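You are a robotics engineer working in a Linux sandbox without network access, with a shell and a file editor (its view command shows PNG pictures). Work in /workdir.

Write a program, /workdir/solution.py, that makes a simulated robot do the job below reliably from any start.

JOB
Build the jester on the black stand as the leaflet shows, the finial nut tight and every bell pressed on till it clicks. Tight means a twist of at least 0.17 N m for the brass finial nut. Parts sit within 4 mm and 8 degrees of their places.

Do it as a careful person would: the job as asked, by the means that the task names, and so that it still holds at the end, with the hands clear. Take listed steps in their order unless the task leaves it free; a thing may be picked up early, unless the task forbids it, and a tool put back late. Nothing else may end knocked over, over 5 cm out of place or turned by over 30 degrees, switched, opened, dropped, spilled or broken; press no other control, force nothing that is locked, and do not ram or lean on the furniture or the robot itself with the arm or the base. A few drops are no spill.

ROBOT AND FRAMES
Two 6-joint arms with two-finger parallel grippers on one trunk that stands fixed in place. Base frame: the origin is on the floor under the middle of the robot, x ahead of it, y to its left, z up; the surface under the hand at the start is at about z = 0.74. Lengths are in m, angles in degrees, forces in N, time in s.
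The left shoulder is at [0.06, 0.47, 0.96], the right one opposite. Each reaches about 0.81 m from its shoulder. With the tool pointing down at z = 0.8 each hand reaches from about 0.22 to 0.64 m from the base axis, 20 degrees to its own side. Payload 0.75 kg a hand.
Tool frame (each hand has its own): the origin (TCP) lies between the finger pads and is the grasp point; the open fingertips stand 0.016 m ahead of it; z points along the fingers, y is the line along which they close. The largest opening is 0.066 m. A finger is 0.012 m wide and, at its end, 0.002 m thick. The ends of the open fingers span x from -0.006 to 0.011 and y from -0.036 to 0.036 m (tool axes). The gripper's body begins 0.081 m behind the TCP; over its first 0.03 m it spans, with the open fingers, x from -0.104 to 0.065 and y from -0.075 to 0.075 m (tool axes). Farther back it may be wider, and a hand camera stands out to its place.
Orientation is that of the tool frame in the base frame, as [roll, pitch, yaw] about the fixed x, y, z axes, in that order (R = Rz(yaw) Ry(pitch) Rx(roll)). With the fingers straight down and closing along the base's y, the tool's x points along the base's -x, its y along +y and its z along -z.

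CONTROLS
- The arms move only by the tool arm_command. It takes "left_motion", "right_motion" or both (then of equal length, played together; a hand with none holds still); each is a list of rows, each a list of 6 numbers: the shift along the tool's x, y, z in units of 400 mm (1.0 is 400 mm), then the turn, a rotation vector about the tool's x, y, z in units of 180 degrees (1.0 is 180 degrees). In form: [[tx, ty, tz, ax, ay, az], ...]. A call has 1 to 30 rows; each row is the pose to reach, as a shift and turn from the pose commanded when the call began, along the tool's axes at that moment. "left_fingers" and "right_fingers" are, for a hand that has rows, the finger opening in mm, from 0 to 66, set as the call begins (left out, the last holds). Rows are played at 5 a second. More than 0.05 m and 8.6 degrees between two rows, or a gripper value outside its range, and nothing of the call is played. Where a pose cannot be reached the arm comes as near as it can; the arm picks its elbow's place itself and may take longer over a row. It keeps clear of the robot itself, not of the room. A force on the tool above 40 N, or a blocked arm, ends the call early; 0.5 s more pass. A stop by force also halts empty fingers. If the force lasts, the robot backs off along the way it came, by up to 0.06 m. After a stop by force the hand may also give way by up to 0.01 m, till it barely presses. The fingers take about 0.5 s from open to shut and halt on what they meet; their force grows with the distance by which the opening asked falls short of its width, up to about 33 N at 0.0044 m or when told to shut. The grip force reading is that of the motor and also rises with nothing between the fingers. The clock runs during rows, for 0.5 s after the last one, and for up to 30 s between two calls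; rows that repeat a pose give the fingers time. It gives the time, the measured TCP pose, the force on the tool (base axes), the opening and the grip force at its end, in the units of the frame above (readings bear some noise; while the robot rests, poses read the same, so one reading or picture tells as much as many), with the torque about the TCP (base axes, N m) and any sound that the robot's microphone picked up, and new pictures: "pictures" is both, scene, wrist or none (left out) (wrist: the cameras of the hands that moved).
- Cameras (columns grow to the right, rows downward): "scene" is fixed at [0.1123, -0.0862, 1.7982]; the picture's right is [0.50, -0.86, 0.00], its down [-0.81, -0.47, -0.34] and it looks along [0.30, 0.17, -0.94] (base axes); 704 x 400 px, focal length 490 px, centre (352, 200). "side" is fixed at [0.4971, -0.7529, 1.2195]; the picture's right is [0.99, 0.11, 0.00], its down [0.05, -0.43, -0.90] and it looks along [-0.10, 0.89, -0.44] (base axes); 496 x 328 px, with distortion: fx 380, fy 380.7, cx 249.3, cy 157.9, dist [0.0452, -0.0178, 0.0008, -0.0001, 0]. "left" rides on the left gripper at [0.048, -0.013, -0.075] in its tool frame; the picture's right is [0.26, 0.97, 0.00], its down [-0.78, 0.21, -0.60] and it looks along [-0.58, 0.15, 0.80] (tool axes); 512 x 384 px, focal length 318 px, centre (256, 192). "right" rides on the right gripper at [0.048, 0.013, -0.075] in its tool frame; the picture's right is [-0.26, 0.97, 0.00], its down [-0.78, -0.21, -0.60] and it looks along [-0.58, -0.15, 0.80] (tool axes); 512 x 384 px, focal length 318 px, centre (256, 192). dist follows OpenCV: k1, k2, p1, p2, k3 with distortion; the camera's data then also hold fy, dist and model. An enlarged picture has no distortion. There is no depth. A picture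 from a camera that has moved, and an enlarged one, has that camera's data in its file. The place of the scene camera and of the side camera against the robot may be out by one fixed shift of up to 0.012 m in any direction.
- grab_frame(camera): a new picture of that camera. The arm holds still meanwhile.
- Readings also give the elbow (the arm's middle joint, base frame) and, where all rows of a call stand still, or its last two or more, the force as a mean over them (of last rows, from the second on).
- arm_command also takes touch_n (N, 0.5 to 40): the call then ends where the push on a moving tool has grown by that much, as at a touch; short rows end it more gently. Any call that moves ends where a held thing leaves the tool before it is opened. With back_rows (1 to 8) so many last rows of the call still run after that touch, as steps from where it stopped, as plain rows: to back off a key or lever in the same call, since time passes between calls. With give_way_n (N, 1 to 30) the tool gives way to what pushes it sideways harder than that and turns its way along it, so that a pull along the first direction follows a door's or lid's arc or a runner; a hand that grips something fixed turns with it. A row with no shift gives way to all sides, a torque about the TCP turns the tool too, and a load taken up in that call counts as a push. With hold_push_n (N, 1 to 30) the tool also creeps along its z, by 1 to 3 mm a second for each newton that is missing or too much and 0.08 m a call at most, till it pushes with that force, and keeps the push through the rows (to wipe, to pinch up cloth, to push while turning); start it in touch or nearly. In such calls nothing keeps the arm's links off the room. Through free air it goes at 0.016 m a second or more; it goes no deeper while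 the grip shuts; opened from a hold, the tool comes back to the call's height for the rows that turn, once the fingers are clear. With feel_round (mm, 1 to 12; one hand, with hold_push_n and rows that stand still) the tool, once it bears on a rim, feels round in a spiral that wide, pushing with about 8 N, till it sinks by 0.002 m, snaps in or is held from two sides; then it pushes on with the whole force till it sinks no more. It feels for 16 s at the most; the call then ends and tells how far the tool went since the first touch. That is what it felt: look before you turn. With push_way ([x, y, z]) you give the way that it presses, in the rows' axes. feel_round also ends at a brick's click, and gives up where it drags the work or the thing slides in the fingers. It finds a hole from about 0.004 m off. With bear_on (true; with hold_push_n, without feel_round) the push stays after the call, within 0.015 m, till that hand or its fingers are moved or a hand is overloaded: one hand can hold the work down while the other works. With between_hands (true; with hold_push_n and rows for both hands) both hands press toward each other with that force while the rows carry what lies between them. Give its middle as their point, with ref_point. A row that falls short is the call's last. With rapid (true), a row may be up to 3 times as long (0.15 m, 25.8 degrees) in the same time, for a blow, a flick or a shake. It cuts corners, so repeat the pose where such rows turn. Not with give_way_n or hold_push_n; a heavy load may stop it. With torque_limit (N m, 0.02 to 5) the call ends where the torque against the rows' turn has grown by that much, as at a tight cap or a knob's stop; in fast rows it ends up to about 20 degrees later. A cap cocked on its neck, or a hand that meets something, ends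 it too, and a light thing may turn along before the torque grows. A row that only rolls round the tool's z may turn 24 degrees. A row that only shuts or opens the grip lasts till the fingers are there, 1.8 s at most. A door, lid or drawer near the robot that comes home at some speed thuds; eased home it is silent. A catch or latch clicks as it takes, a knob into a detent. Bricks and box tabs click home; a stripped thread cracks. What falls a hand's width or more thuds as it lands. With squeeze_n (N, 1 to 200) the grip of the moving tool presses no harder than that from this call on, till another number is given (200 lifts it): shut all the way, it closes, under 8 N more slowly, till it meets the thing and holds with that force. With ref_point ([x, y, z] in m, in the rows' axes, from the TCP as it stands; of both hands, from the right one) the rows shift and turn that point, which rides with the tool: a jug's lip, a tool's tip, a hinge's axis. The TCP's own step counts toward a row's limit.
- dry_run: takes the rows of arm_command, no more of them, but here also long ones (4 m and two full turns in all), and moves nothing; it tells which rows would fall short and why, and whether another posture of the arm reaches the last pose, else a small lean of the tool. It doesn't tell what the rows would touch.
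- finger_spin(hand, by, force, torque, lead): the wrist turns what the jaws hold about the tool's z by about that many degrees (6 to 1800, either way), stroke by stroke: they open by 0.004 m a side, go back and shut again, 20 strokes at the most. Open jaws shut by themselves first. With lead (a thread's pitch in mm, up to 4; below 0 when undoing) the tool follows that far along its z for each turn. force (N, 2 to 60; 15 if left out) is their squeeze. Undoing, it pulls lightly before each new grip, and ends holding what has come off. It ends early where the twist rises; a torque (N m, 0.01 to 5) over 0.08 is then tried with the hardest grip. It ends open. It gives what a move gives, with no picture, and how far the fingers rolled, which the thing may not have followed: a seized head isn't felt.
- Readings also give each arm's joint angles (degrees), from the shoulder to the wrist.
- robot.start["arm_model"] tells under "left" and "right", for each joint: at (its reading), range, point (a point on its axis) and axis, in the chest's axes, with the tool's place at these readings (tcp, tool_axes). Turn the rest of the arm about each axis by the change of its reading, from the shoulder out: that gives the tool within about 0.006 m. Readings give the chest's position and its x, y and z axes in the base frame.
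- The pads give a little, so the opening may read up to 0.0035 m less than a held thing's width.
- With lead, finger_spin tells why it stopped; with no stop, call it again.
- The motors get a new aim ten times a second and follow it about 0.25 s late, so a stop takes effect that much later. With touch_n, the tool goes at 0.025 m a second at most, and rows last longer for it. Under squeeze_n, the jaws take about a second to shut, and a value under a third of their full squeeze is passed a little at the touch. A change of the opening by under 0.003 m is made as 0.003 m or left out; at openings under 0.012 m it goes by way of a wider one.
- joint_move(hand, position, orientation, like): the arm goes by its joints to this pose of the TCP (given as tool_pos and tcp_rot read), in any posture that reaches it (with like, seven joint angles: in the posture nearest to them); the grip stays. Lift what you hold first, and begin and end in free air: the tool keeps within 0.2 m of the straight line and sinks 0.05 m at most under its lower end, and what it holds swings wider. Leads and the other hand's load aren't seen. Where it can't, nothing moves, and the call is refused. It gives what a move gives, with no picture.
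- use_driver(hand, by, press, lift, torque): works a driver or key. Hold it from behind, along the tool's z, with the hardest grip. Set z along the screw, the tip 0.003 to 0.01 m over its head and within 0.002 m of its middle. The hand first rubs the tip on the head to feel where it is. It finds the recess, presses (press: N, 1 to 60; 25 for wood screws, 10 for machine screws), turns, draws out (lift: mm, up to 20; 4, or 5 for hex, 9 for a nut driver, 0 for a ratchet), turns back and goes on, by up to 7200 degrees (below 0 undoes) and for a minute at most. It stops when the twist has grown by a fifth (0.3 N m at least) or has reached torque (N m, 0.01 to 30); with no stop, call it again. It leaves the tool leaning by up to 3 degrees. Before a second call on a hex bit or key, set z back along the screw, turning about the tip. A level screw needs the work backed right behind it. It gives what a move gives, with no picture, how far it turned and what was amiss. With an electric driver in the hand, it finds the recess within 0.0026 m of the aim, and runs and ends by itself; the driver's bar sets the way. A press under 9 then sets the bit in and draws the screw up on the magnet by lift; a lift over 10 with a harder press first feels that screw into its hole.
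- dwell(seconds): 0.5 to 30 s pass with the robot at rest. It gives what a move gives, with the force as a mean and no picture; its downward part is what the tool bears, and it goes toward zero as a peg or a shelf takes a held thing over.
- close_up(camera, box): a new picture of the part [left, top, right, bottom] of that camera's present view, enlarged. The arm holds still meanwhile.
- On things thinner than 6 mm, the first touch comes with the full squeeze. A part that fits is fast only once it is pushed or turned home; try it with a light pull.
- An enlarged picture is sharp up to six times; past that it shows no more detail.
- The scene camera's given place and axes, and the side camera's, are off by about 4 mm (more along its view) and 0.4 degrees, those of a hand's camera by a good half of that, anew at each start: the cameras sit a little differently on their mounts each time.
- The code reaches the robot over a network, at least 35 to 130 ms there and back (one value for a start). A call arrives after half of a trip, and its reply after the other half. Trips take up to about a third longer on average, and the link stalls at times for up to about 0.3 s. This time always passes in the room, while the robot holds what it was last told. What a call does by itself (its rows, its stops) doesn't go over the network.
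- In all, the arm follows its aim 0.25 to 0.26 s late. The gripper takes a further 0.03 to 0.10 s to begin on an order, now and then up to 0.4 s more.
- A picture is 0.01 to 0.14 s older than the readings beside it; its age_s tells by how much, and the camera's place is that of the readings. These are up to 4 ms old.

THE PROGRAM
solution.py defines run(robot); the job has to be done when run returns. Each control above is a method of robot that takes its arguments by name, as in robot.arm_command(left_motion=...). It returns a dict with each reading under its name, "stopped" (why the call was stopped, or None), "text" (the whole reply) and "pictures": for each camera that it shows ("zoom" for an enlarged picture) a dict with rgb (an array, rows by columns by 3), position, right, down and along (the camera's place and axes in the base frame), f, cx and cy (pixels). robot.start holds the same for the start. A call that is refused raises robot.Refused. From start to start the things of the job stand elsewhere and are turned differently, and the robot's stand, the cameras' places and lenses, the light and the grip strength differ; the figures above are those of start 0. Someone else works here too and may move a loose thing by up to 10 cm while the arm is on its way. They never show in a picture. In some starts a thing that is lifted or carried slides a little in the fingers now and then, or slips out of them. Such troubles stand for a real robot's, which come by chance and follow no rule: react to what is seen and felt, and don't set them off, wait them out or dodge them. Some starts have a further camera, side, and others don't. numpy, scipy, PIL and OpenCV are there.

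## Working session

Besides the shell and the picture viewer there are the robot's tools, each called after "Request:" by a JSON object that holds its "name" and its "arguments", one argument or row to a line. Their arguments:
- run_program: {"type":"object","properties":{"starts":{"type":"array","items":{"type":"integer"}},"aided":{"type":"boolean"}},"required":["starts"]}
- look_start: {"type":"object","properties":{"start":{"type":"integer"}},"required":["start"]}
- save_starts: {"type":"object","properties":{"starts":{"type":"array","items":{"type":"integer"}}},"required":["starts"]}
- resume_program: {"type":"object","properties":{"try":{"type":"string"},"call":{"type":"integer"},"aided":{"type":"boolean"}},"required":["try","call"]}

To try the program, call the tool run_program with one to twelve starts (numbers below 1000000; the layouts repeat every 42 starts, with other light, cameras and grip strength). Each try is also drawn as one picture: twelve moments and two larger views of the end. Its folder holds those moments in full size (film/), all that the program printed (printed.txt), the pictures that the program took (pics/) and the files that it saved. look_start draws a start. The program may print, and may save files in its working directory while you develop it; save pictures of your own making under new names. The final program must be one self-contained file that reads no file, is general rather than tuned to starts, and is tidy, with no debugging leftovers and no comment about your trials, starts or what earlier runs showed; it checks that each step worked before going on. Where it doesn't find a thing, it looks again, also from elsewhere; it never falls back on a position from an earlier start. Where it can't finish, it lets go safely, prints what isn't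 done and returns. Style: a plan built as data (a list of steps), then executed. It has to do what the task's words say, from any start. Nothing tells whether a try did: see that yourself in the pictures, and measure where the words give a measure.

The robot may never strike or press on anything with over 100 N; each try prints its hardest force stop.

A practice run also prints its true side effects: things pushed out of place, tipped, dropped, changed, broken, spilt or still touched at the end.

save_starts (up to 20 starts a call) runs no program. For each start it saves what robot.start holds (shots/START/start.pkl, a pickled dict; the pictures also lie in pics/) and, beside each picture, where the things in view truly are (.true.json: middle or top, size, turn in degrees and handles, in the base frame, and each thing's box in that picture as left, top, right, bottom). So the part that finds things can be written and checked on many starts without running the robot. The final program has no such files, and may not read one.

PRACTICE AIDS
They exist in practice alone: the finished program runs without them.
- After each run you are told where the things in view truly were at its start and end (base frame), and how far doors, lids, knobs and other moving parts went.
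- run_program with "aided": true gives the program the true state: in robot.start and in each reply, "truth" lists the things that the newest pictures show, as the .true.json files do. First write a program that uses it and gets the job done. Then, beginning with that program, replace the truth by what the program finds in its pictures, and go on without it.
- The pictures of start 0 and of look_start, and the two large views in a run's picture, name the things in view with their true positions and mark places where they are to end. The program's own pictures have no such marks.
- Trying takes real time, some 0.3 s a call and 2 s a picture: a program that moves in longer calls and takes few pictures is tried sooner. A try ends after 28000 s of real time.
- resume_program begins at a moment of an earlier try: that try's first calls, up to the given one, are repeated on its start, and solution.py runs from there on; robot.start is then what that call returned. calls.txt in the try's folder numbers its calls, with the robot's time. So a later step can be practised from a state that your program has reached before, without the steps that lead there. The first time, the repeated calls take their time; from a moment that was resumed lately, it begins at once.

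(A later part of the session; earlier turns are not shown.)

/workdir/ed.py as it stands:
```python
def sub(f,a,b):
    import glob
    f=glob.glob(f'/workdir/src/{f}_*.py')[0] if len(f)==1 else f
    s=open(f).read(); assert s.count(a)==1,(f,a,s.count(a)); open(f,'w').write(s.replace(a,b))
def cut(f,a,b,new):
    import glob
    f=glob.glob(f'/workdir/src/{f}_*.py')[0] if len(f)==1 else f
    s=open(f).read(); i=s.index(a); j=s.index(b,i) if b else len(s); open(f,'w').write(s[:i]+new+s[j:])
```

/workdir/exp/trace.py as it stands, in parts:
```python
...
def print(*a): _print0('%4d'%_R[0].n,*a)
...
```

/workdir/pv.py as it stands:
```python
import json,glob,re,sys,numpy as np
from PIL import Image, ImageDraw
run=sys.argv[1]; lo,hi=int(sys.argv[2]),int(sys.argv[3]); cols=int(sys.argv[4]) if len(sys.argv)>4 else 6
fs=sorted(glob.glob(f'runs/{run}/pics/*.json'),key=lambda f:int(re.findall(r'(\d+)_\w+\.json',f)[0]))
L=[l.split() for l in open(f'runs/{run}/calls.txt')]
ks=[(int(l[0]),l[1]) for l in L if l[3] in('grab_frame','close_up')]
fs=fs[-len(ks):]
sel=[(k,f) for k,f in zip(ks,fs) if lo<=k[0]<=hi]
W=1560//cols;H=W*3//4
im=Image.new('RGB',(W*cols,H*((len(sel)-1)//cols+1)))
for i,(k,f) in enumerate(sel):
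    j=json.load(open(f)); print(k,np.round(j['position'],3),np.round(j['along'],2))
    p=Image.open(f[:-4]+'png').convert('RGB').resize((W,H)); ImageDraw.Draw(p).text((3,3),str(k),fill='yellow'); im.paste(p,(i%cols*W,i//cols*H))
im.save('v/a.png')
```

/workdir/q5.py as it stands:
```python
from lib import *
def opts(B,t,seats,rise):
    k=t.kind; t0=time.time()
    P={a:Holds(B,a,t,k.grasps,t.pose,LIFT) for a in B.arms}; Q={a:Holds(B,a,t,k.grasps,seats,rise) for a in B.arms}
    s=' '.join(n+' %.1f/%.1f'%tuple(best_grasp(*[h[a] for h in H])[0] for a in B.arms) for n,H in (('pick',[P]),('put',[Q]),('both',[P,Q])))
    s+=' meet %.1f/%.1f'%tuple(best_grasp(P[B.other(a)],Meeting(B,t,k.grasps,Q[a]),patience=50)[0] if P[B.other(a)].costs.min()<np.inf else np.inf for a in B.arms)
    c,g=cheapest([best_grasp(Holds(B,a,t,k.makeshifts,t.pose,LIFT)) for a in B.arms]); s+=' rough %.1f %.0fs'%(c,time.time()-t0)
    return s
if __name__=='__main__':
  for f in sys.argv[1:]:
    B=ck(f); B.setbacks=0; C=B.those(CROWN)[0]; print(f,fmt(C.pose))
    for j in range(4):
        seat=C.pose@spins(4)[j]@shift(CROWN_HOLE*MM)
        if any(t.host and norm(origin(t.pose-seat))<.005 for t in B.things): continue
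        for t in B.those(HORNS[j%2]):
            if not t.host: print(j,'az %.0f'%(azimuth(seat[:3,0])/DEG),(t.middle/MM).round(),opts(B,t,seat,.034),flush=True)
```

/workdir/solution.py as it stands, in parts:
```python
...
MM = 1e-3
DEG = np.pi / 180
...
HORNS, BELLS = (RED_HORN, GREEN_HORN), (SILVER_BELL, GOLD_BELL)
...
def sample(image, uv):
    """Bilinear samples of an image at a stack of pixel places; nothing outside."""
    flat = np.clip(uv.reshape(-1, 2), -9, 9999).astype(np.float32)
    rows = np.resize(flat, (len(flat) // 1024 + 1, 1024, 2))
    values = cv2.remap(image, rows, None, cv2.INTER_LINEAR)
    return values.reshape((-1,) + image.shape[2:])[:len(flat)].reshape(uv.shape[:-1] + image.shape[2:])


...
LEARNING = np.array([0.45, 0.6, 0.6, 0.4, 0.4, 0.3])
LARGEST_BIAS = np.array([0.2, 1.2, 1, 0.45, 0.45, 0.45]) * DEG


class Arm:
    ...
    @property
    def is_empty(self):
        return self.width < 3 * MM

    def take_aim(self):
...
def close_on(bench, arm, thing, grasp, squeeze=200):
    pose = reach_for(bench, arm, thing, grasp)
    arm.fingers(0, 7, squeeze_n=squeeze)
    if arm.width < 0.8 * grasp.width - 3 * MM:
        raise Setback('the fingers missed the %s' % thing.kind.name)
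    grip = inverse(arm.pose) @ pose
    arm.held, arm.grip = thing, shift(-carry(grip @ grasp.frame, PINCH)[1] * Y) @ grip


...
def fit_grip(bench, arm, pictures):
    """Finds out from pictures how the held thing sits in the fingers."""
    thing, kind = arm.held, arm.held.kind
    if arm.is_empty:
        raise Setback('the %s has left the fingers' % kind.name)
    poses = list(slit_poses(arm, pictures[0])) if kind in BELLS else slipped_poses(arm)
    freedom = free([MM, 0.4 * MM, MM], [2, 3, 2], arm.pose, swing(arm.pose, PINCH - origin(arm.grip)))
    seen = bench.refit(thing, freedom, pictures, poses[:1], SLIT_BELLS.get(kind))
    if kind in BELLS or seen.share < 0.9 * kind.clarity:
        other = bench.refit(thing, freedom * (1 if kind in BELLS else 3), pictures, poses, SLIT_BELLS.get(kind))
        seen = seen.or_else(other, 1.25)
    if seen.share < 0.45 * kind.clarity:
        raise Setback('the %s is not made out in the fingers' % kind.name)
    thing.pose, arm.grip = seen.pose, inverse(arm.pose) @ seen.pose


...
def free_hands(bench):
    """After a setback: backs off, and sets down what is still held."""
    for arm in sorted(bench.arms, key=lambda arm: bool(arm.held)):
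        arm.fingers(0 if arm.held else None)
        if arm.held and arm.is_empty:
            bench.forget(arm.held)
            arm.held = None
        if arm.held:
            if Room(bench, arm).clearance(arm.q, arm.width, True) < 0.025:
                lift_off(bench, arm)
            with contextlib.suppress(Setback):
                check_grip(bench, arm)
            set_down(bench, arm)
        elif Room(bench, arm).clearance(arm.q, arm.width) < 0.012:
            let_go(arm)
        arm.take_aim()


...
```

View /workdir/runs/059_start81686/film.png

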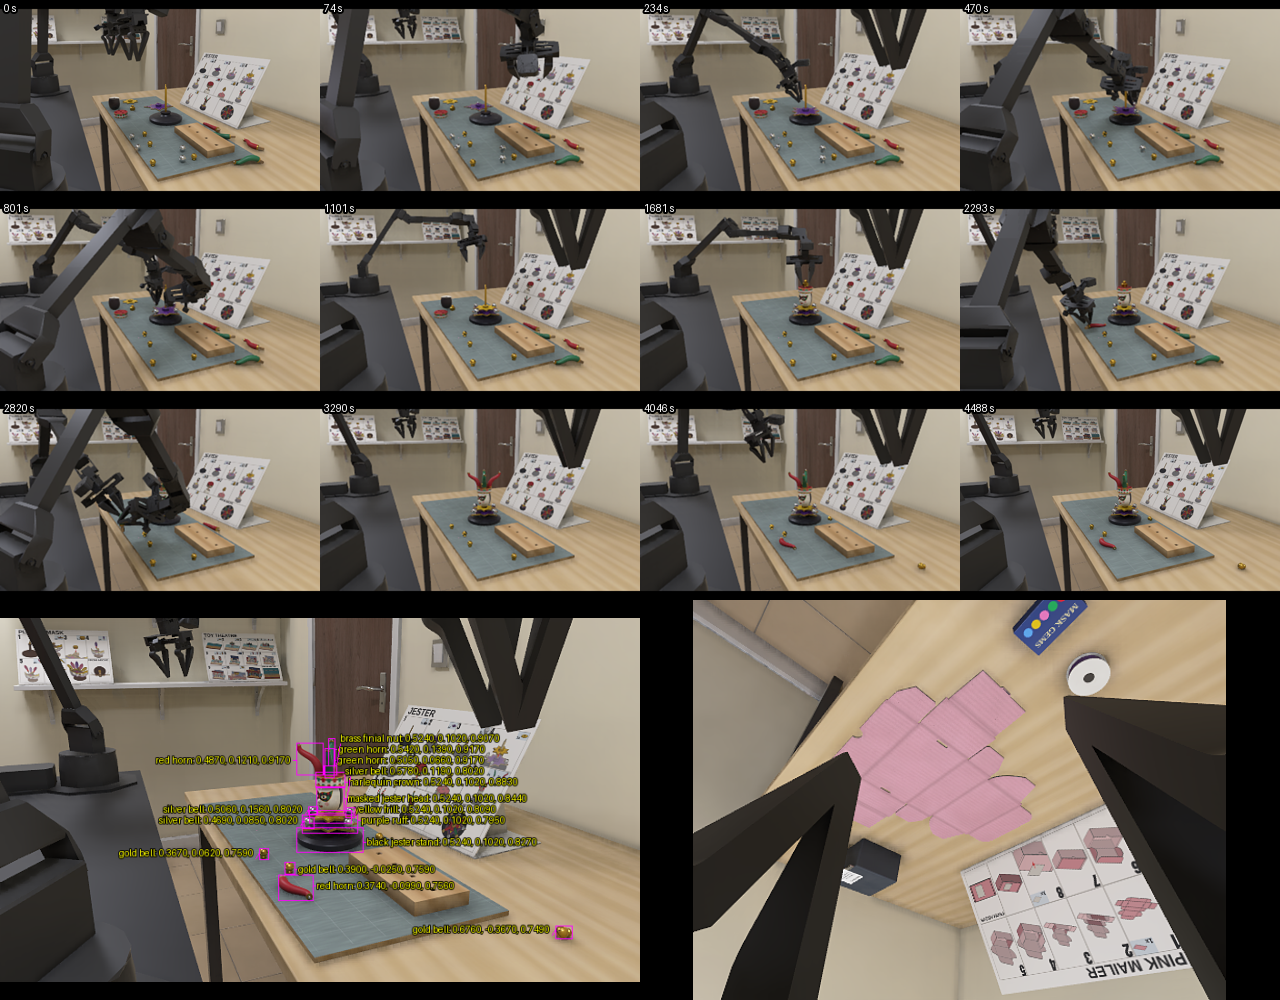

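```bash
cd /workdir && cat src/l_fitting.py && sed -n '/^def free_ways/,$p' src/k_hands.py && python3 - <<'E'
L=[l.split() for l in open('/workdir/runs/059_start81686/calls.txt')]
m={'arm_command':'a','joint_move':'j','grab_frame':'G','close_up':'Z'}
s=''.join(m.get(l[3],'?') for l in L)
for i in range(1600,len(L),100): print(i+1,L[i][1],s[i:i+100])
E
```

```text
# ---------------------------------------------------------------- measuring what is built

def follow_host(bench, host, pictures):
    """Notes where whole pictures show a built thing; tells whether they do."""
    tilt = 0 if host.kind is STAND else 2
    freedom = free([2.5 * MM, 2.5 * MM, tilt * MM], [tilt, tilt, 2 * tilt], about=host.middle - origin(host.pose))
    seen = bench.refit(host, freedom, pictures)
    if seen.share > 0.45 * host.kind.clarity:
        bench.follow(host, seen.pose)
    return seen.share > 0.45 * host.kind.clarity


def likeliest_pose(search, stand, built):
    """The pose of the stand, near the supposed one, at which the paints of what is built get most votes."""
    points, paints = [], []
    for thing in built:
        shape = thing.kind.shape
        shown = (shape.paints == thing.kind.paint) & (shape.normals[:, 2] > -0.3)
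        points.extend(carry(inverse(stand.pose) @ thing.pose, thinned(shape.skin[shown[shape.skin_faces]], 9 * MM)))
        paints += [thing.kind.paint] * (len(points) - len(paints))
    weights = np.where(np.equal(paints, DARK), 0.3, 1)

    def best_of(poses):
        marks = sum(np.maximum(votes, 0) @ weights for _, votes in search.poll(paints, carry(poses, points)))
        return -marks.max(), poses[marks.argmax()]

    pose = stand.pose
    for steps in (np.arange(-130, 131, 10) * MM, np.arange(-14, 15, 2) * MM):
        poses = shift(lattice(steps, steps, [0])) @ pose
        pose = cheapest(best_of(poses @ spin) for spin in turn(Z, np.arange(-45, 45, 5) * DEG))[1]
    return pose


def find_stand(bench, arm):
    """Looks from afar for the stand with all that is on it."""
    bench.reseat()
    stand = bench.those(STAND)[0]
    before, built = stand.pose, [thing for thing in bench.things if thing.host or thing is stand]
    base = next((thing for thing in built if thing.kind is RUFF), stand)
    others = [thing for thing in bench.things if thing not in built]
    search = Search(bench, bench.views(arm, base, 30, radius=0.22)[0], others)
    bench.move(stand, likeliest_pose(search, stand, built))
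    pictures = bench.views(arm, base, 42)[1]
    for _ in range(2):
        seen = bench.refit(base, free([3 * MM, 3 * MM, 0], [0, 0, 4 * (base is not stand)]), pictures)
        bench.move(stand, seen.pose @ inverse(base.pose) @ stand.pose)
    if seen.share < 0.45 * base.kind.clarity:
        bench.move(stand, before)
    for head in set(built) & set(bench.those(HEAD)):
        follow_face(bench, arm, head)


def follow_face(bench, arm, head):
    """Settles by the light and dark of the fitted head which of its four ways the stand is turned."""
    lights, whites = [], []
    for picture in bench.views(arm, head, 45, radius=0.07)[0]:
        uv = picture.pixels(4)
        faces = np.array([nearest_faces(picture, [(MASKED_HEAD, pose)], uv) for pose in head.pose @ spins(4)])
        seen = faces[0, 0] < nearest_faces(picture, bench.bodies(head) + picture.hands, uv)[0]
        lights.extend(np.log(sample(picture.rgb, uv).min(1)[seen] + 10))
        whites.extend(faces[:, 1, seen].T == WHITE)
    likeness = unit((whites - np.mean(whites, 0)).T) @ unit(lights - np.mean(lights)) if lights else np.zeros(4)
    if likeness.max() < 0.35:
        raise Setback('the face cannot be made out')
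    bench.move(head.host, head.host.pose @ spins(4)[likeness.argmax()])


def sight_host(bench, arm, host, mouth):
    """Measures where a built thing is, above all round its point that is to take the next one."""
    kind = host.kind
    for _ in range(2):
        point = carry(host.pose, mouth)
        whole, close = bench.views(arm, host, 42, point, 0.03 if kind is STAND else 0.022)
        if not follow_host(bench, host, whole):
            find_stand(bench, arm)
        if norm(carry(host.pose, mouth) - point) < 8 * MM:
            break
    seen = bench.refit(host, free([1.2 * MM, 1.2 * MM, 0.7 * MM], [0, 0, 2]), close)
    if kind in (STAND, CROWN):
        starts = host.pose @ turn(Z, np.arange(-40, 41, 10) * DEG)
        seen = seen.or_else(bench.refit(host, free([1.5 * MM, 1.5 * MM, 0.7 * MM], [0, 0, 5]), close, starts), 1.05)
    if seen.share < 0.4 * kind.clarity:
        bench.reseat()
        raise Setback('the %s is not where it was' % kind.name)
    bench.follow(host, seen.pose)


def sight_seat(bench, arm, thing, host, seat):
    """Notes the pose of a thing that should be on its seat; tells whether it is near there, and whether it is home."""
    thing.pose = host.pose @ seat
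    whole, close = bench.views(arm, thing, 45)
    follow_host(bench, host, whole)
    thing.pose = seat = host.pose @ seat
    seen = bench.refit(thing, free([1.5 * MM, 1.5 * MM, 3 * MM], 3, about=thing.middle - origin(seat)), close)
    off = gap(seat, seen.pose) * np.r_[[1] * 5, thing.kind.symmetry != ROUND]
    thing.pose, near = seen.pose, seen.share > 0.45 * thing.kind.clarity
    return near, near and norm(off[:3]) < 3.5 * MM and norm(off[3:]) < 10 * DEG


# ---------------------------------------------------------------- fitting things on

HOVER = 0.012
STEADY_SLANT = 0.2
WRIGGLES = np.array([4 * Z, -4 * Z, 3 * X, 3 * Y, -3 * X, -3 * Y, 8 * Z, -8 * Z]) * DEG


def align(bench, picture, thing, least):
    """Shifts a picture's camera so that it shows a thing where that is known to be; tells whether it shows it."""
    picture.slack, picture.doubt = EXACT, 3 * MM
    seen = bench.refit(thing, free([2 * MM, 2 * MM, 0], 0, picture.pose), [picture], shape=SLIT_BELLS.get(thing.kind))
    picture.pose = shift(origin(thing.pose - seen.pose)) @ picture.pose
    return seen.share > least * thing.kind.clarity and seen.length > 0.015


class Guide:
    """Moves a held thing along the vertical through its seat; heights count from there."""

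    def __init__(self, bench, arm, place, host):
        self.bench, self.arm, self.thing, self.place, self.host = bench, arm, arm.held, place, host
        self.offset, self.twist = np.zeros(3), np.zeros(3)
        self.vantages = []
        self.first_grip = self.lined_grip = arm.grip
        self.host_at_rest = host.pose
        bench.sounds.clear()

    @property
    def seat(self):
        return self.host.pose @ self.thing.seat

    @property
    def point(self):
        return carry(self.arm.grip, self.place.tip)

    @property
    def miss(self):
        return carry(self.arm.pose, self.point) - carry(self.seat, self.place.tip)

    @property
    def height(self):
        return self.miss[2]

    @property
    def is_astray(self):
        """Whether the thing has slid off beside a small seat."""
        return self.host.kind is not STAND and norm(self.miss[:2]) > 10 * MM

    @property
    def is_deep(self):
        """Whether the thing is so far on that it may be let go."""
        return self.bench.clicked or self.height < min(self.place.entry - 8 * MM, 0.03) and not self.is_astray

    @property
    def slip(self):
        """How far the thing has tipped in the fingers since it was lined up."""
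        return norm(self.arm.grip[:3, 2] - self.lined_grip[:3, 2])

    @property
    def creep(self):
        """How far the thing has slid in the fingers since it was taken."""
        return carry(self.arm.grip - self.first_grip, self.thing.kind.shape.middle)

    @property
    def is_awry(self):
        """Whether a push might drive the thing out of the fingers."""
        return abs(self.creep[0]) > 2.5 * MM or abs(self.creep[2]) > 7 * MM

    def tool(self, height):
        tip = nudged(self.seat @ shift(self.place.tip), np.r_[self.offset + height * Z, self.twist])
        spin = rotvec_of(inverse(self.arm.grip) @ self.lined_grip)[2] * (self.thing.kind.symmetry == ROUND)
        return tip @ shift(-self.place.tip) @ inverse(self.arm.grip @ turn(Z, spin))

    def line_up(self):
        """Brings the thing over its seat, and for a small seat the other hand's camera beside it."""
        bench, arm, place, host = self.bench, self.arm, self.place, self.host
        cost, seat = place.holds(bench, arm, self.thing, present_grasp(arm), host).best(0)
        if cost == np.inf or self.thing.kind in BELLS and arm.grip[2, 2] > -0.5:
            raise Setback('the %s cannot be seated as it is held' % self.thing.kind.name)
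        if self.thing.kind is HEAD:
            host.pose = seat @ inverse(place.seat)
        self.thing.seat, self.lined_grip = inverse(host.pose) @ seat, arm.grip
        bench.make_way_for(arm)
        bench.travel(arm, arm.chain.joints(self.tool(place.rise)))
        arm.settle(self.tool(place.entry + HOVER), -Z, self.point, 0.8 * MM)
        self.choose_vantages()
        self.take_bearings()

    def choose_vantages(self):
        """Finds postures from which the other hand's camera sees a small seat from new sides."""
        other, mouth = self.bench.other(self.arm), carry(self.host.pose, self.place.mouth)
        self.vantages, camera = [], self.arm.pose @ self.arm.chain.lens
        with contextlib.suppress(Setback):
            for aside in (90, 65)[:(self.host.kind is not STAND) + (self.thing.kind in HORNS)]:
                ways = swing(tool_axes(azimuth(mouth - origin(camera)) + np.array([-aside, aside]) * DEG, 59 * DEG), Z)
                posture = self.bench.vantage(other, [self.host, self.thing], ways, mouth + 8 * MM * Z, 0.018)
                self.vantages.append(posture)
                camera = other.chain.predict(posture)[0]

    def side_views(self):
        """The other hand's pictures of the seat that show the thing too."""
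        other, pictures = self.bench.other(self.arm), []
        for posture in sorted(self.vantages, key=lambda q: norm(q - other.goal)):
            with contextlib.suppress(NoWay):
                if norm(posture - other.goal) > DEG:
                    self.bench.view(other, posture)
                pictures.append(self.bench.shoot(other, carry(self.host.pose, self.place.mouth) + HOVER * Z, 0.03))
        return [picture for picture in pictures if align(self.bench, picture, self.thing, 0.3)]

    def take_bearings(self):
        """Sees how the thing sits in the fingers, and just where its seat is from there."""
        bench, arm, host = self.bench, self.arm, self.host
        mouth, held = carry(host.pose, self.place.mouth), check_grip(bench, arm)
        pictures = [bench.shoot(arm) if host.kind is STAND else bench.shoot(arm, mouth, 0.022)]
        pictures[0].slack = EXACT
        sides = self.side_views()
        if sides:
            for side in sides:
                side.slack = MM
            fit_grip(bench, arm, [held] + sides)
            pictures += [side for side in sides if align(bench, side, self.thing, 0.4)]
        seen = bench.refit(host, free([1.2 * MM, 1.2 * MM, 0.9 * MM], [0, 0, 1]), pictures)
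        if self.thing.kind in BELLS:
            starts = shift([-8 * MM * Z, -4 * MM * Z, 0 * Z, 4 * MM * Z, self.miss]) @ host.pose
            freedom = free([MM, MM, 2 * MM], 2, about=mouth - origin(host.pose))
            seen = seen.or_else(bench.refit(host, freedom, pictures, starts), 1.5)
        if host.kind is CROWN:
            starts = host.pose @ turn(Z, np.arange(-16, 17, 8) * DEG)
            seen = seen.or_else(bench.refit(host, free([3 * MM, 3 * MM, MM], [0, 0, 4]), pictures, starts), 1.1)
        dangles = carry(seen.pose - self.host_at_rest, self.place.mouth)[2] > 6 * MM
        if seen.share > 0.5 * host.kind.clarity and host.kind is not STAND and not dangles:
            bench.follow(host, seen.pose)
        elif seen.share < 0.25 * host.kind.clarity and seen.length > 0.05 * seen.share:
            raise Setback('the %s has moved' % host.kind.name)

    def press(self, force):
        self.arm.exert(self.arm.q, self.point, np.outer([-force] * 3, Z))

    def wriggle(self):
        """Turns the caught thing this way and that under a push; stays at a turn that lets it sink, if one does."""
        arm, height, twist = self.arm, self.height, self.twist
        self.offset = self.miss * [1, 1, 0]
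        for self.twist in np.r_[twist + WRIGGLES, [twist]]:
            arm.play(arm.led(arm.line(self.tool(height)), arm.load(self.point, -8 * Z)))
            if self.height < height - 2 * MM:
                return True
        return False

    def urge(self, goal, forces):
        for force in forces:
            self.press(force)
            if self.height < goal + 1.4 * MM or self.bench.clicked or self.is_astray:
                return True
        return False

    def sink(self, height, stride):
        """Goes down stride by stride, pressing and wriggling where the thing hangs back; False if it is held up."""
        goal, gentle = self.height, (5, 8) if self.thing.kind in (NUT, *HORNS) else (6, 11)
        while goal > height and not self.is_astray:
            goal = max(height, min(goal, self.height) - stride)
            self.arm.glide(self.tool(goal), max(2 * MM, stride / 5))
            if self.height > goal + 2.5 * MM and not self.urge(goal, gentle):
                caught = self.height < self.place.entry - 4 * MM
                if caught and self.wriggle():
                    goal = self.height
                elif not (self.is_deep and self.urge(goal, (18, 25))):
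                    return False
        return not self.is_astray

    def lift(self):
        self.arm.ease()
        self.arm.slide((self.place.entry + HOVER - self.height) * Z, 3 * MM)
        self.arm.take_aim()
        self.twist = np.zeros(3)
        self.take_bearings()

    def enter(self):
        """Gets the thing started: where it lands on the rim, it is lifted and tried at the next likeliest place."""
        entry, places = self.place.entry, lattice(*[np.arange(-4, 4.1, 0.25) * MM] * 2, [0])
        belief = np.exp(-dot(places, places) / (2 * (1.3 * MM) ** 2))
        for _ in range(10):
            if self.slip > 8 * DEG:
                self.line_up()
                continue
            self.offset = places[belief.argmax()]
            self.arm.settle(self.tool(entry + 4 * MM), -Z, self.point)
            if self.sink(max(0, entry - 22 * MM), 10 * MM if entry < 8 * MM else 7 * MM) or self.is_deep:
                return
            for tried in (self.offset, self.miss):
                belief *= 1 - 0.65 * np.exp(-(norm((places - tried)[:, :2], axis=1) / (1.1 * MM)) ** 4)
            self.lift()
        raise Setback('the %s does not go on' % self.thing.kind.name)


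def slide_home(guide):
    guide.enter()
    if not guide.sink(0, 15 * MM) and not guide.is_deep:
        raise Setback('the %s jams' % guide.thing.kind.name)
    for force in (6, 12):
        guide.press(force)


def set_on_thread(guide):
    """Sets the nut on the tip of the thread, till the cameras show it resting there squarely."""
    for _ in range(4):
        guide.enter()
        guide.press(7)
        guide.take_bearings()
        if guide.height < 3 * MM and norm(guide.miss[:2]) < 2 * MM and guide.slip < 8 * DEG:
            return guide.press(10)
        guide.lift()
    raise Setback('the nut does not sit on the thread')


def press_bell(guide, hardest):
    """Presses ever harder, aslant and tipping along with the host, till the bell clicks or slips."""
    bench, arm, start, creep = guide.bench, guide.arm, guide.arm.pose, guide.creep
    pinch, slant = carry(start, PINCH), swing(guide.host.pose, guide.place.slant)
    lever = pinch - origin(guide.host.pose)
    slant /= max(1, norm(np.cross(slant, start[:3, 1])) / STEADY_SLANT)
    for force in range(7, hardest + 1, 3):
        moved = carry(arm.pose, PINCH) - pinch
        way = ramp(moved @ unit(slant), 3 * MM, 0.5 * MM) * slant - Z
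        tool = frame(np.cross(lever, moved) / dot(lever, lever), pinch + moved * Z) @ shift(-pinch) @ start
        arm.exert(arm.chain.joints(tool), PINCH, np.outer([force] * 3, way))
        if not bench.clicked and force > 7:
            check_grip(bench, arm)
        sunk = (pinch - carry(arm.pose, PINCH))[2] > 12 * MM
        if bench.clicked or sunk or guide.slip > 16 * DEG or guide.is_awry or norm(guide.creep - creep) > 3 * MM:
            return


def press_home(guide, attempt):
    """Presses a bell up to three times, as long as the cameras show it square on its pin."""
    for hardest in (19, 25, 31):
        guide.take_bearings()
        centred = norm(guide.miss[:2]) < (1.3 + 0.4 * attempt) * MM and guide.slip < 10 * DEG
        if not centred or guide.is_awry or guide.height > guide.place.entry + (1 + attempt) * MM:
            return
        caught = guide.height < 3 * MM
        press_bell(guide, hardest)
        if guide.bench.clicked or not caught or guide.slip > 10 * DEG:
            return
        guide.arm.glide(guide.tool(MM), 2 * MM)


def click_on(guide):
    for attempt in range(5):
        guide.enter()
        if not guide.bench.clicked:
            press_home(guide, attempt)
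        if guide.bench.clicked:
            return
        guide.lift()
        if guide.is_awry:
            break
    raise Setback('the %s does not click' % guide.thing.kind.name)
def free_ways(bench, rack):
    """Shifts to all sides that take the rack over the free mat."""
    skin = carry(rack.pose, RACK.shape.skin)
    others = cKDTree(np.concatenate([carry(pose, shape.skin) for shape, pose in bench.bodies(rack)]))

    def is_free(way):
        distances = others.query(skin + way, distance_upper_bound=5 * MM)[0]
        return distances.min() == np.inf and bench.on_mat(rack.middle + way, 0.04)

    for side in np.c_[ring_of(0.015, 16), [0] * 16]:
        yield from list(itertools.takewhile(is_free, np.outer(range(1, 9), side)))[1:-1][-1:]


def socket_hold(bench, rack, way):
    """How the nearer hand can keep its fingertips in the rack all along a way; None if it cannot."""
    arm, poses = bench.nearest_arm(rack.middle), shift(np.outer([0, 0.5, 1], way)) @ rack.pose
    return best_grasp(*[Holds(bench, arm, rack, RACK.grasps, pose, LIFT) for pose in poses])[1]


def sweep(arm, way, push):
    """Moves the fingertips along a level way, bearing down so hard, and lifts them."""
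    arm.exert(arm.q, FINGERTIP, np.outer([0.5, 1, 1], -push * Z))
    arm.play(arm.led(arm.line(shift(way) @ arm.pose, 24), arm.load(FINGERTIP, push * (unit(way) / 2 - Z))))
    arm.ease()
    arm.slide(LIFT * Z, 3 * MM)


def slide_rack(bench, rack, way):
    """Slides the empty rack along by its sockets, and sees how far it has followed."""
    arm, hold = bench.nearest_arm(rack.middle), socket_hold(bench, rack, way)
    if not hold:
        raise Setback('the fingers cannot get at the rack')
    start = reach_for(bench, arm, rack, hold)
    rack.lay = start if rack.lay is None else rack.lay
    sweep(arm, way, 10)
    rack.pose, poses = shift(way) @ start, shift(np.outer(np.linspace(0, 1.2, 13), way)) @ start
    rack.pose = bench.refit(rack, free([5 * MM, 5 * MM, 0], [0, 0, 5]), bench.views(arm, rack)[0], poses).pose


def best_nudge(bench, horn):
    """The least cost of taking a horn, with the hold and the way if its tenon is first to leave the mat's edge."""
    arm, pose, options = bench.nearest_arm(horn.middle), horn.pose, [(easiest_pick(bench, horn)[0], None, None)]
    tools = tool_axes(*lattice(range(0, 360, 10), range(0, 56, 5), [0, 180]).T * DEG) @ shift(-FINGERTIP)
    tenon = np.r_[carry(pose, -11 * MM * Z)[:2], MAT_Z + 5 * MM]
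    for way in np.outer([0.014, -0.014], unit(np.cross(pose[:3, 2], Z))):
        holds = Grasps(inverse(pose) @ shift(tenon - way) @ tools, *np.zeros((3, len(tools))))
        beside_mat = bench.on_mat(tenon - way) and not bench.on_mat(tenon)
        hold = beside_mat and best_grasp(Holds(bench, arm, horn, holds, pose, LIFT))[1]
        if hold:
            horn.pose = shift(way) @ pose
            options.append((easiest_pick(bench, horn)[0] + DETOUR, hold, 1.4 * way))
            horn.pose = pose
    return cheapest(options)


def clear_rack(bench, horn):
    """Slides the rack aside if that makes a horn much easier to take."""
    for rack in bench.those(RACK):
        pose, options = rack.pose, [(best_nudge(bench, horn)[0], None)]
        for way in list(free_ways(bench, rack)):
            if socket_hold(bench, rack, way):
                rack.pose = shift(way) @ pose
                options.append((best_nudge(bench, horn)[0] + 2 + 10 * norm(way), way))
                rack.pose = pose
        if cheapest(options)[1] is not None:
            slide_rack(bench, rack, cheapest(options)[1])


def make_handier(bench, thing, puts):
    """Moves an awkwardly lying thing, and before that what is in the way of taking it."""
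    clear_neighbours(bench, thing)
    if thing.kind in HORNS and easiest_pick(bench, thing)[0] > 1.5 * DETOUR + bench.setbacks:
        clear_rack(bench, thing)
        _, hold, way = best_nudge(bench, thing)
        if hold:
            arm = bench.nearest_arm(thing.middle)
            reach_for(bench, arm, thing, hold)
            return sweep(arm, way, 3)
    relay(bench, thing, puts)


def fetch(bench, thing, place, host):
    """Gets a thing into a hand that can seat it, by way of the other hand or the mat if need be; returns that arm."""
    kind = thing.kind
    for detour in DETOUR * np.array([1, 3, 20, 20]):
        inspect(bench, thing)
        picks = {arm: Holds(bench, arm, thing, kind.grasps, thing.pose, lift_for(bench, thing)) for arm in bench.arms}
        puts = {arm: place.holds(bench, arm, thing, kind.grasps, host) for arm in bench.arms}
        put_cost, _, fitter = cheapest((*best_grasp(puts[arm]), arm) for arm in bench.arms)
        if put_cost == np.inf:
            raise Setback('neither hand can bring the %s to its place' % kind.name)
        ways = [(*best_grasp(picks[arm], puts[arm]), arm, arm) for arm in bench.arms]
        if kind in HORNS and cheapest(ways)[0] > DETOUR:
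            for giver, taker in itertools.permutations(bench.arms):
                if picks[giver].costs.min() < np.inf:
                    meeting = Meeting(bench, thing, kind.grasps, puts[taker])
                    ways.append((*best_grasp(picks[giver], meeting, patience=50), giver, taker))
        cost, grasp, picker, arm = cheapest(ways)
        if cost < DETOUR or cost < easiest_pick(bench, thing)[0] + put_cost + detour:
            sight_host(bench, arm, host, place.mouth)
            pick_up(bench, picker, thing, grasp)
            if picker is not arm:
                hand_over(bench, picker, puts[arm])
            return arm
        make_handier(bench, thing, puts[fitter])
    raise Setback('the %s does not come to lie handily' % kind.name)
1601 2960.8 aaaaaZaaaaZaajaaaaaajajGZajGZajGZajGZajGZajGZajaajGZaaaaaaZaaaaZajZaajGZaaaaZaaaaZaajajaaaaZZaajGZaj
1701 3169.8 GZaaaaaaaaaaaaaaaajaajGZajGZajajGZajGZaajGZaaaaaZaaaaZajaaaaaaajaajGZajGZaajGZajGZaajGZaaaaZaaaaZaaj
1801 3363.2 aaZZaajGZaaaaaaZZZaaZaZaajaaajaajaajGZaajGZajGZajGZajGajGaajGajGajajGZajGZaajGZaaaZaaaaZajaaaaaaajaa
1901 3553.0 jGZajGZaajGZajGZaajGZaaaaaaZaaaaZaajaaaaaZZaajGZaaaaaaZZZaaZaZaZZZaajZZZajaaZajajaaaaajaajajGZajGZaj
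2001 3739.2 aajGZaajGZaaajGZaaaaZaaaaZajaaZZajGZaaZZZaaZaZaZajaaZajaajajaaajGZaajGZajGZajGZajGZaajGZaajGZaajGZaj
2101 3926.0 ajajGZajGZaajGZajGZajGZajGZaajGZaajGZajajaajGZajGZaajGZajGZajGZaajGZaajGZajGZajajaajGZaajGZajGZajGZa
2201 4137.3 jGZajGZaajGZajGZajajaajGZajGZajGZajGZaajGZaajGZaajGZaajGZajajaajGZaajGZajGZajGZajGZajGZajGZaajGZajaj
2301 4330.5 aajGZajGZajGZajGZaajGZaajGZaajGZaajGZajajajGZaajGZajGZajGZaajGZaajGZaajGZajGZajajaaj
```

```bash
cd /workdir && python3 pv.py 059_start81686 2025 2062 5 >/dev/null && cp v/a.png v/b.png && python3 pv.py 059_start81686 1940 1990 6 > /dev/null
```

```text
(no output)
```

View /workdir/v/a.png

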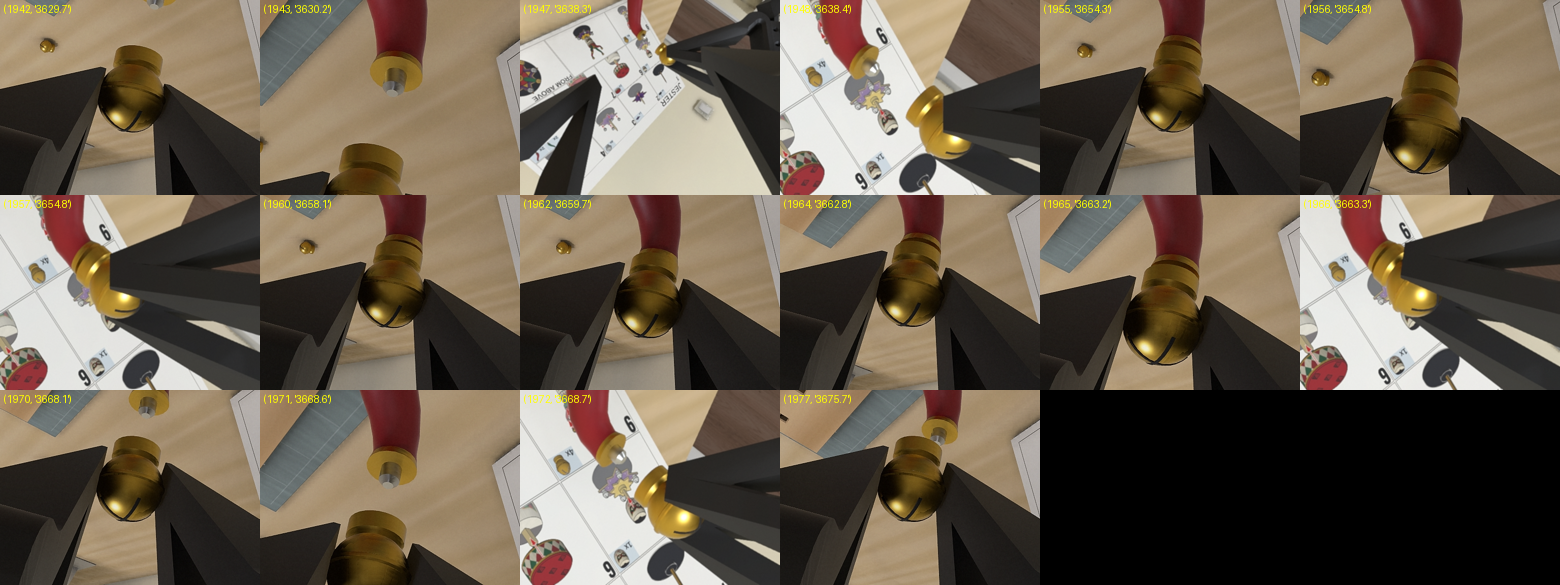

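View /workdir/v/b.png

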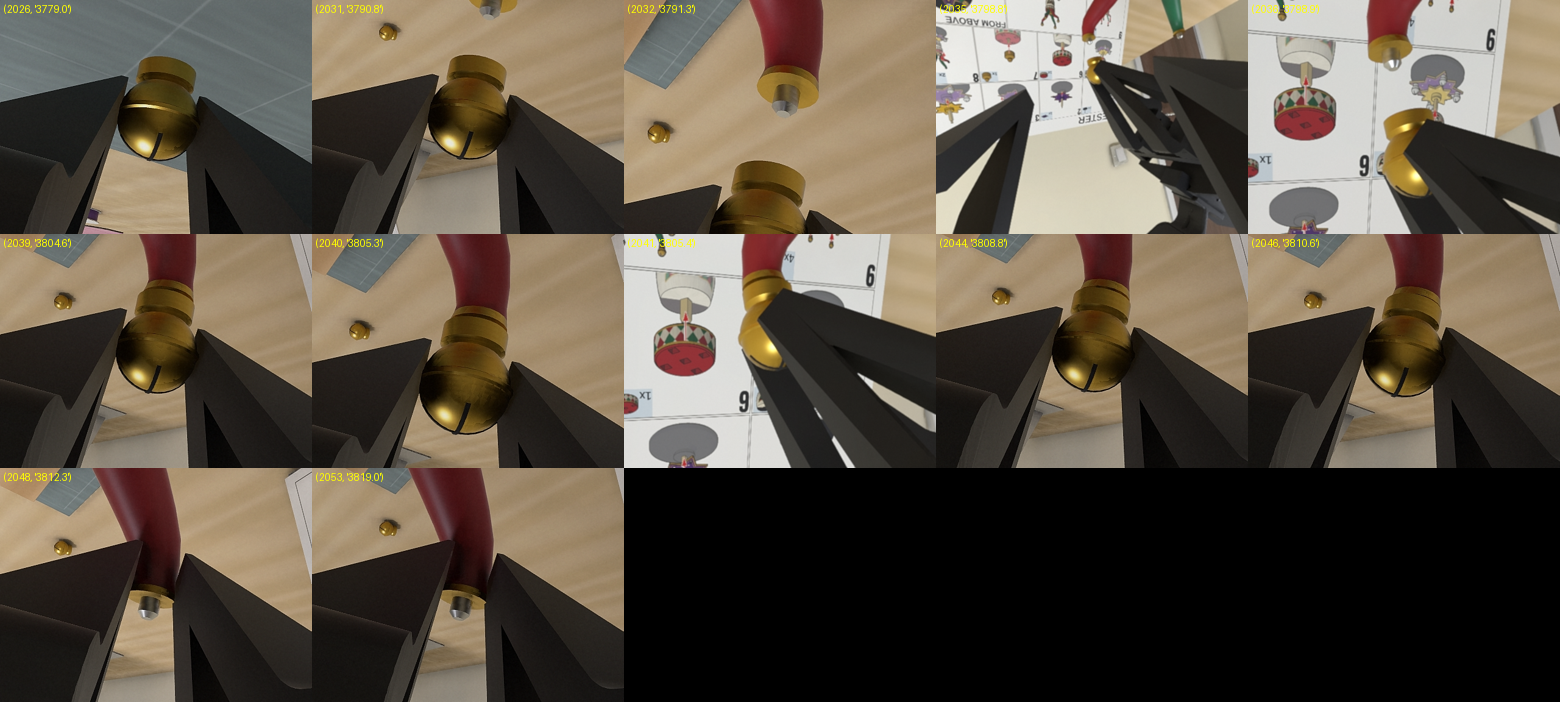

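```bash
cd /workdir && grep -n -i "horn_shape\|def horn\|def bell\|BELL = \|COLLAR" src/b_shapes.py; sed -n '/^def horn/,/^$/p;/^def bell/,/^$/p' src/b_shapes.py | head -50; python3 - <<'E'
import glob,re,collections
W=collections.defaultdict(list)
for f in glob.glob('/workdir/runs/04[567]*/log.txt')+glob.glob('/workdir/runs/055*/log.txt'):
    k=None
    for l in open(f):
        m=re.search(r'take \w+ (.*?) cost',l)
        if m: k=m.group(1)
        m=re.search(r'grip\d .* w ([\d.]+)',l)
        if m and k and 'bell' in k: W[k].append(float(m.group(1)))
for k,v in W.items(): v.sort(); print(k,len(v),v[:12],v[len(v)//2],v[-1])
E
```

```text
136:def bell_shape(radius, middle, paint, slits=()):
149:def horn_line(u):
158:def horn_shape(paint):
280:def horn_grasps(places, skews, depths, slack):
321:SILVER_BELL = Kind('silver bell', bell_shape(9.5, 12.15, SILVER), SILVER, ROUND, 0.46, 180,
323:GOLD_BELL = Kind('gold bell', bell_shape(8.5, 11.3, YELLOW), YELLOW, ROUND, 0.5, 180,
325:RED_HORN = Kind('red horn', horn_shape(RED), RED, 1, 0.6, 150, *HORN_GRASPS)
326:GREEN_HORN = Kind('green horn', horn_shape(GREEN), GREEN, 1, 0.52, 150, *HORN_GRASPS)
def bell_shape(radius, middle, paint, slits=()):
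    """slits: the headings of the dark slits across its top."""
    def arc(start, end, count, rise=0.):
        return [((radius + rise) * np.cos(a), middle + (radius + rise) * np.sin(a))
                for a in np.linspace(start, end, count)]

def horn_line(u):
    """Middle, direction and radius (mm) of a horn, from its foot (0) to its tip (8)."""
    knots = [(0, 0, 3.45, 8.4), (0.5, 0, 11.5, 8.6), (3.8, 0, 20.7, 8.3),
             (9.25, 0, 29.05, 7.65), (17.25, 0, 35.5, 7.05), (25.4, 0, 40.5, 6.45),
             (33.15, 0, 45.75, 5.85), (38.15, 0, 52.55, 5), (38.85, 0, 58.5, 4.65)]
    line = CubicSpline(range(9), knots, bc_type=((1, [0, 0, 8.5, 0]), (1, [0, 0, 6.5, -0.4])))
    return line(u)[:, :3], unit(line(u, 1)[:, :3]), line(u)[:, 3]

def horn_shape(paint):
    middles, ways, radii = horn_line(np.linspace(0, 8, 25))
    rings = middles[:, None] + radii[:, None, None] * (ring_of(1, 20) @ np.stack([np.cross(Y, ways), 0 * ways + Y], 1))
    tenon = loft([(0.01, -TENON), (square(5.6), -TENON), (square(8.1), 3 - TENON), (square(8.1), 0)], WOOD, 8)
    bands = [loft([(0.01, low), (radius, low), (radius, high), (0.01, high)], YELLOW, 20, (x, 0))
             for x, radius, low, high in ((0, 8.4, 0, 3.45), (HORN_PIN[0], 5.45, 58.5, HORN_PIN[2]))]
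    return Shape((rings * MM, paint), tenon, *bands, pin(*HORN_PIN), grain=1.5 * MM)

def horn_grasps(places, skews, depths, slack):
    """Across the horn at places along it (below 0: its tenon), so many degrees askew and mm past its middle."""
    line, _, girths = horn_line(np.linspace(0, 8, 31))
    line, girths = np.r_[line, np.outer([-3, -7, -11, -15], Z)], np.r_[girths, [4.7] * 4]
    roll, pitch, flip = lattice(range(0, 360, 12), range(-60, 61, 10), [0, 180]).T * DEG
    found = []
    for u, skew, depth in itertools.product(places, skews, depths):
        (middle,), (way,), (radius,) = horn_line([u]) if u > 0 else ([-11 * Z], [Z], [4.1])
        depth += 2.5 * (u < 0)
        tips = (axes(way, Y, np.cross(way, Y), middle * MM) @ turn(X, roll) @ tool_axes(skew * DEG, pitch, flip)
                @ shift((depth - 2.5 * abs(np.sin(pitch)))[:, None] * MM * Z))
        x, y, z = np.moveaxis(carry(inverse(tips), line * MM), -1, 0) / MM
        outside = np.hypot(np.maximum(z, 0), np.maximum(abs(x) - 5 + 0.3 * np.minimum(z, 0), 0))
        bulge = abs(y) + np.sqrt(np.maximum(girths ** 2 - outside ** 2, 0)) + 0.1 * np.minimum(z + 5, 0)
        excess = np.maximum(np.where(outside < girths, bulge, 0).max(1) - radius, 0)
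        costs = pitch ** 2 + 0.5 * excess + 0.08 * (u - 2.8) ** 2 + ((5 - depth) / 3) ** 2
        columns = tips @ shift(-FINGERTIP), 0 * costs + 2 * MM * radius, 2 * MM * (radius + excess + slack), costs
        found.append([column[excess < 1.3 + (0.2 if u > 0 else 0.025) * abs(skew)] for column in columns])
    return Grasps(*map(np.concatenate, zip(*found)))

silver bell 1607 [17.0, 17.0, 17.0, 17.0, 17.0, 17.0, 17.0, 17.0, 17.0, 17.0, 17.0, 17.1] 17.3 17.7
gold bell 1257 [15.0, 15.0, 15.0, 15.0, 15.0, 15.1, 15.1, 15.1, 15.1, 15.1, 15.1, 15.1] 15.4 15.7
```

```bash
cd /workdir && grep -n "is_empty" src/*.py && python3 - <<'E'
exec(open('/workdir/ed.py').read())
sub('f',"""    def is_empty(self):
        return self.width < 3 * MM
""","""    def has_lost_hold(self):
        \"\"\"Whether the held thing has left the fingers; after a bell, they may have shut on its slimmer host.\"\"\"
        return self.width < (13.5 if self.held.kind in BELLS else 3) * MM
""")
sub('k',"if arm.is_empty:","if arm.has_lost_hold:")
sub('n',"if arm.held and arm.is_empty:","if arm.held and arm.has_lost_hold:")
E
grep -n "is_empty\|has_lost_hold" src/*.py mock.py; cat src/?_*.py > solution.py && python3 -c "import solution; print('ok')" && awk 'length>120' solution.py | wc -l && diff solution.py old/solution_057.py; cp solution.py old/solution_060.py; rm -rf src_060; cp -r src src_060; python3 - <<'E'
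import random,glob,re
used={int(re.search(r'start(\d+)',d).group(1)) for d in glob.glob('/workdir/runs/*_start*')}
out=[]
for l in random.sample(range(42),10):
    while True:
        n=l+42*random.randrange(5,2000)
        if n not in used: break
    out.append(n)
print(out,[n%42 for n in out])
E
```

```text
src/f_arm.py:46:    def is_empty(self):
src/k_hands.py:75:    if arm.is_empty:
src/n_plan.py:168:        if arm.held and arm.is_empty:
src/f_arm.py:46:    def has_lost_hold(self):
src/k_hands.py:75:    if arm.has_lost_hold:
src/n_plan.py:168:        if arm.held and arm.has_lost_hold:
ok
0
978,980c978,979
<     def has_lost_hold(self):
<         """Whether the held thing has left the fingers; after a bell, they may have shut on its slimmer host."""
<         return self.width < (13.5 if self.held.kind in BELLS else 3) * MM
---
>     def is_empty(self):
>         return self.width < 3 * MM
1914c1913
<     if arm.has_lost_hold:
---
>     if arm.is_empty:
2812c2811
<         if arm.held and arm.has_lost_hold:
---
>         if arm.held and arm.is_empty:
[69389, 76742, 42521, 78326, 19090, 4934, 10711, 81856, 58860, 25602] [5, 8, 17, 38, 22, 20, 1, 40, 18, 24]
```

```bash
cd /workdir && python3 - <<'E'
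exec(open('/workdir/ed.py').read())
sub('f',"""LARGEST_BIAS = np.array([0.2, 1.2, 1, 0.45, 0.45, 0.45]) * DEG
""","""LARGEST_BIAS = np.array([0.2, 1.2, 1, 0.45, 0.45, 0.45]) * DEG
LEAST_BELL_WIDTH = 13.5 * MM
""")
sub('f',"(13.5 if self.held.kind in BELLS else 3) * MM","(LEAST_BELL_WIDTH if self.held.kind in BELLS else 3 * MM)")
sub('k',"    if arm.width < 0.8 * grasp.width - 3 * MM:","    if arm.width < (LEAST_BELL_WIDTH if thing.kind in BELLS else 0.8 * grasp.width - 3 * MM):")
E
cat src/?_*.py > solution.py && python3 -c "import solution; print('ok')" && awk 'length>120' solution.py | wc -l && diff solution.py old/solution_057.py; cp solution.py old/solution_060.py; rm -rf src_060; cp -r src src_060
```

```text
ok
0
940d939
< LEAST_BELL_WIDTH = 13.5 * MM
979,981c978,979
<     def has_lost_hold(self):
<         """Whether the held thing has left the fingers; after a bell, they may have shut on its slimmer host."""
<         return self.width < (LEAST_BELL_WIDTH if self.held.kind in BELLS else 3 * MM)
---
>     def is_empty(self):
>         return self.width < 3 * MM
1880c1878
<     if arm.width < (LEAST_BELL_WIDTH if thing.kind in BELLS else 0.8 * grasp.width - 3 * MM):
---
>     if arm.width < 0.8 * grasp.width - 3 * MM:
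1915c1913
<     if arm.has_lost_hold:
---
>     if arm.is_empty:
2813c2811
<         if arm.held and arm.has_lost_hold:
---
>         if arm.held and arm.is_empty:
```

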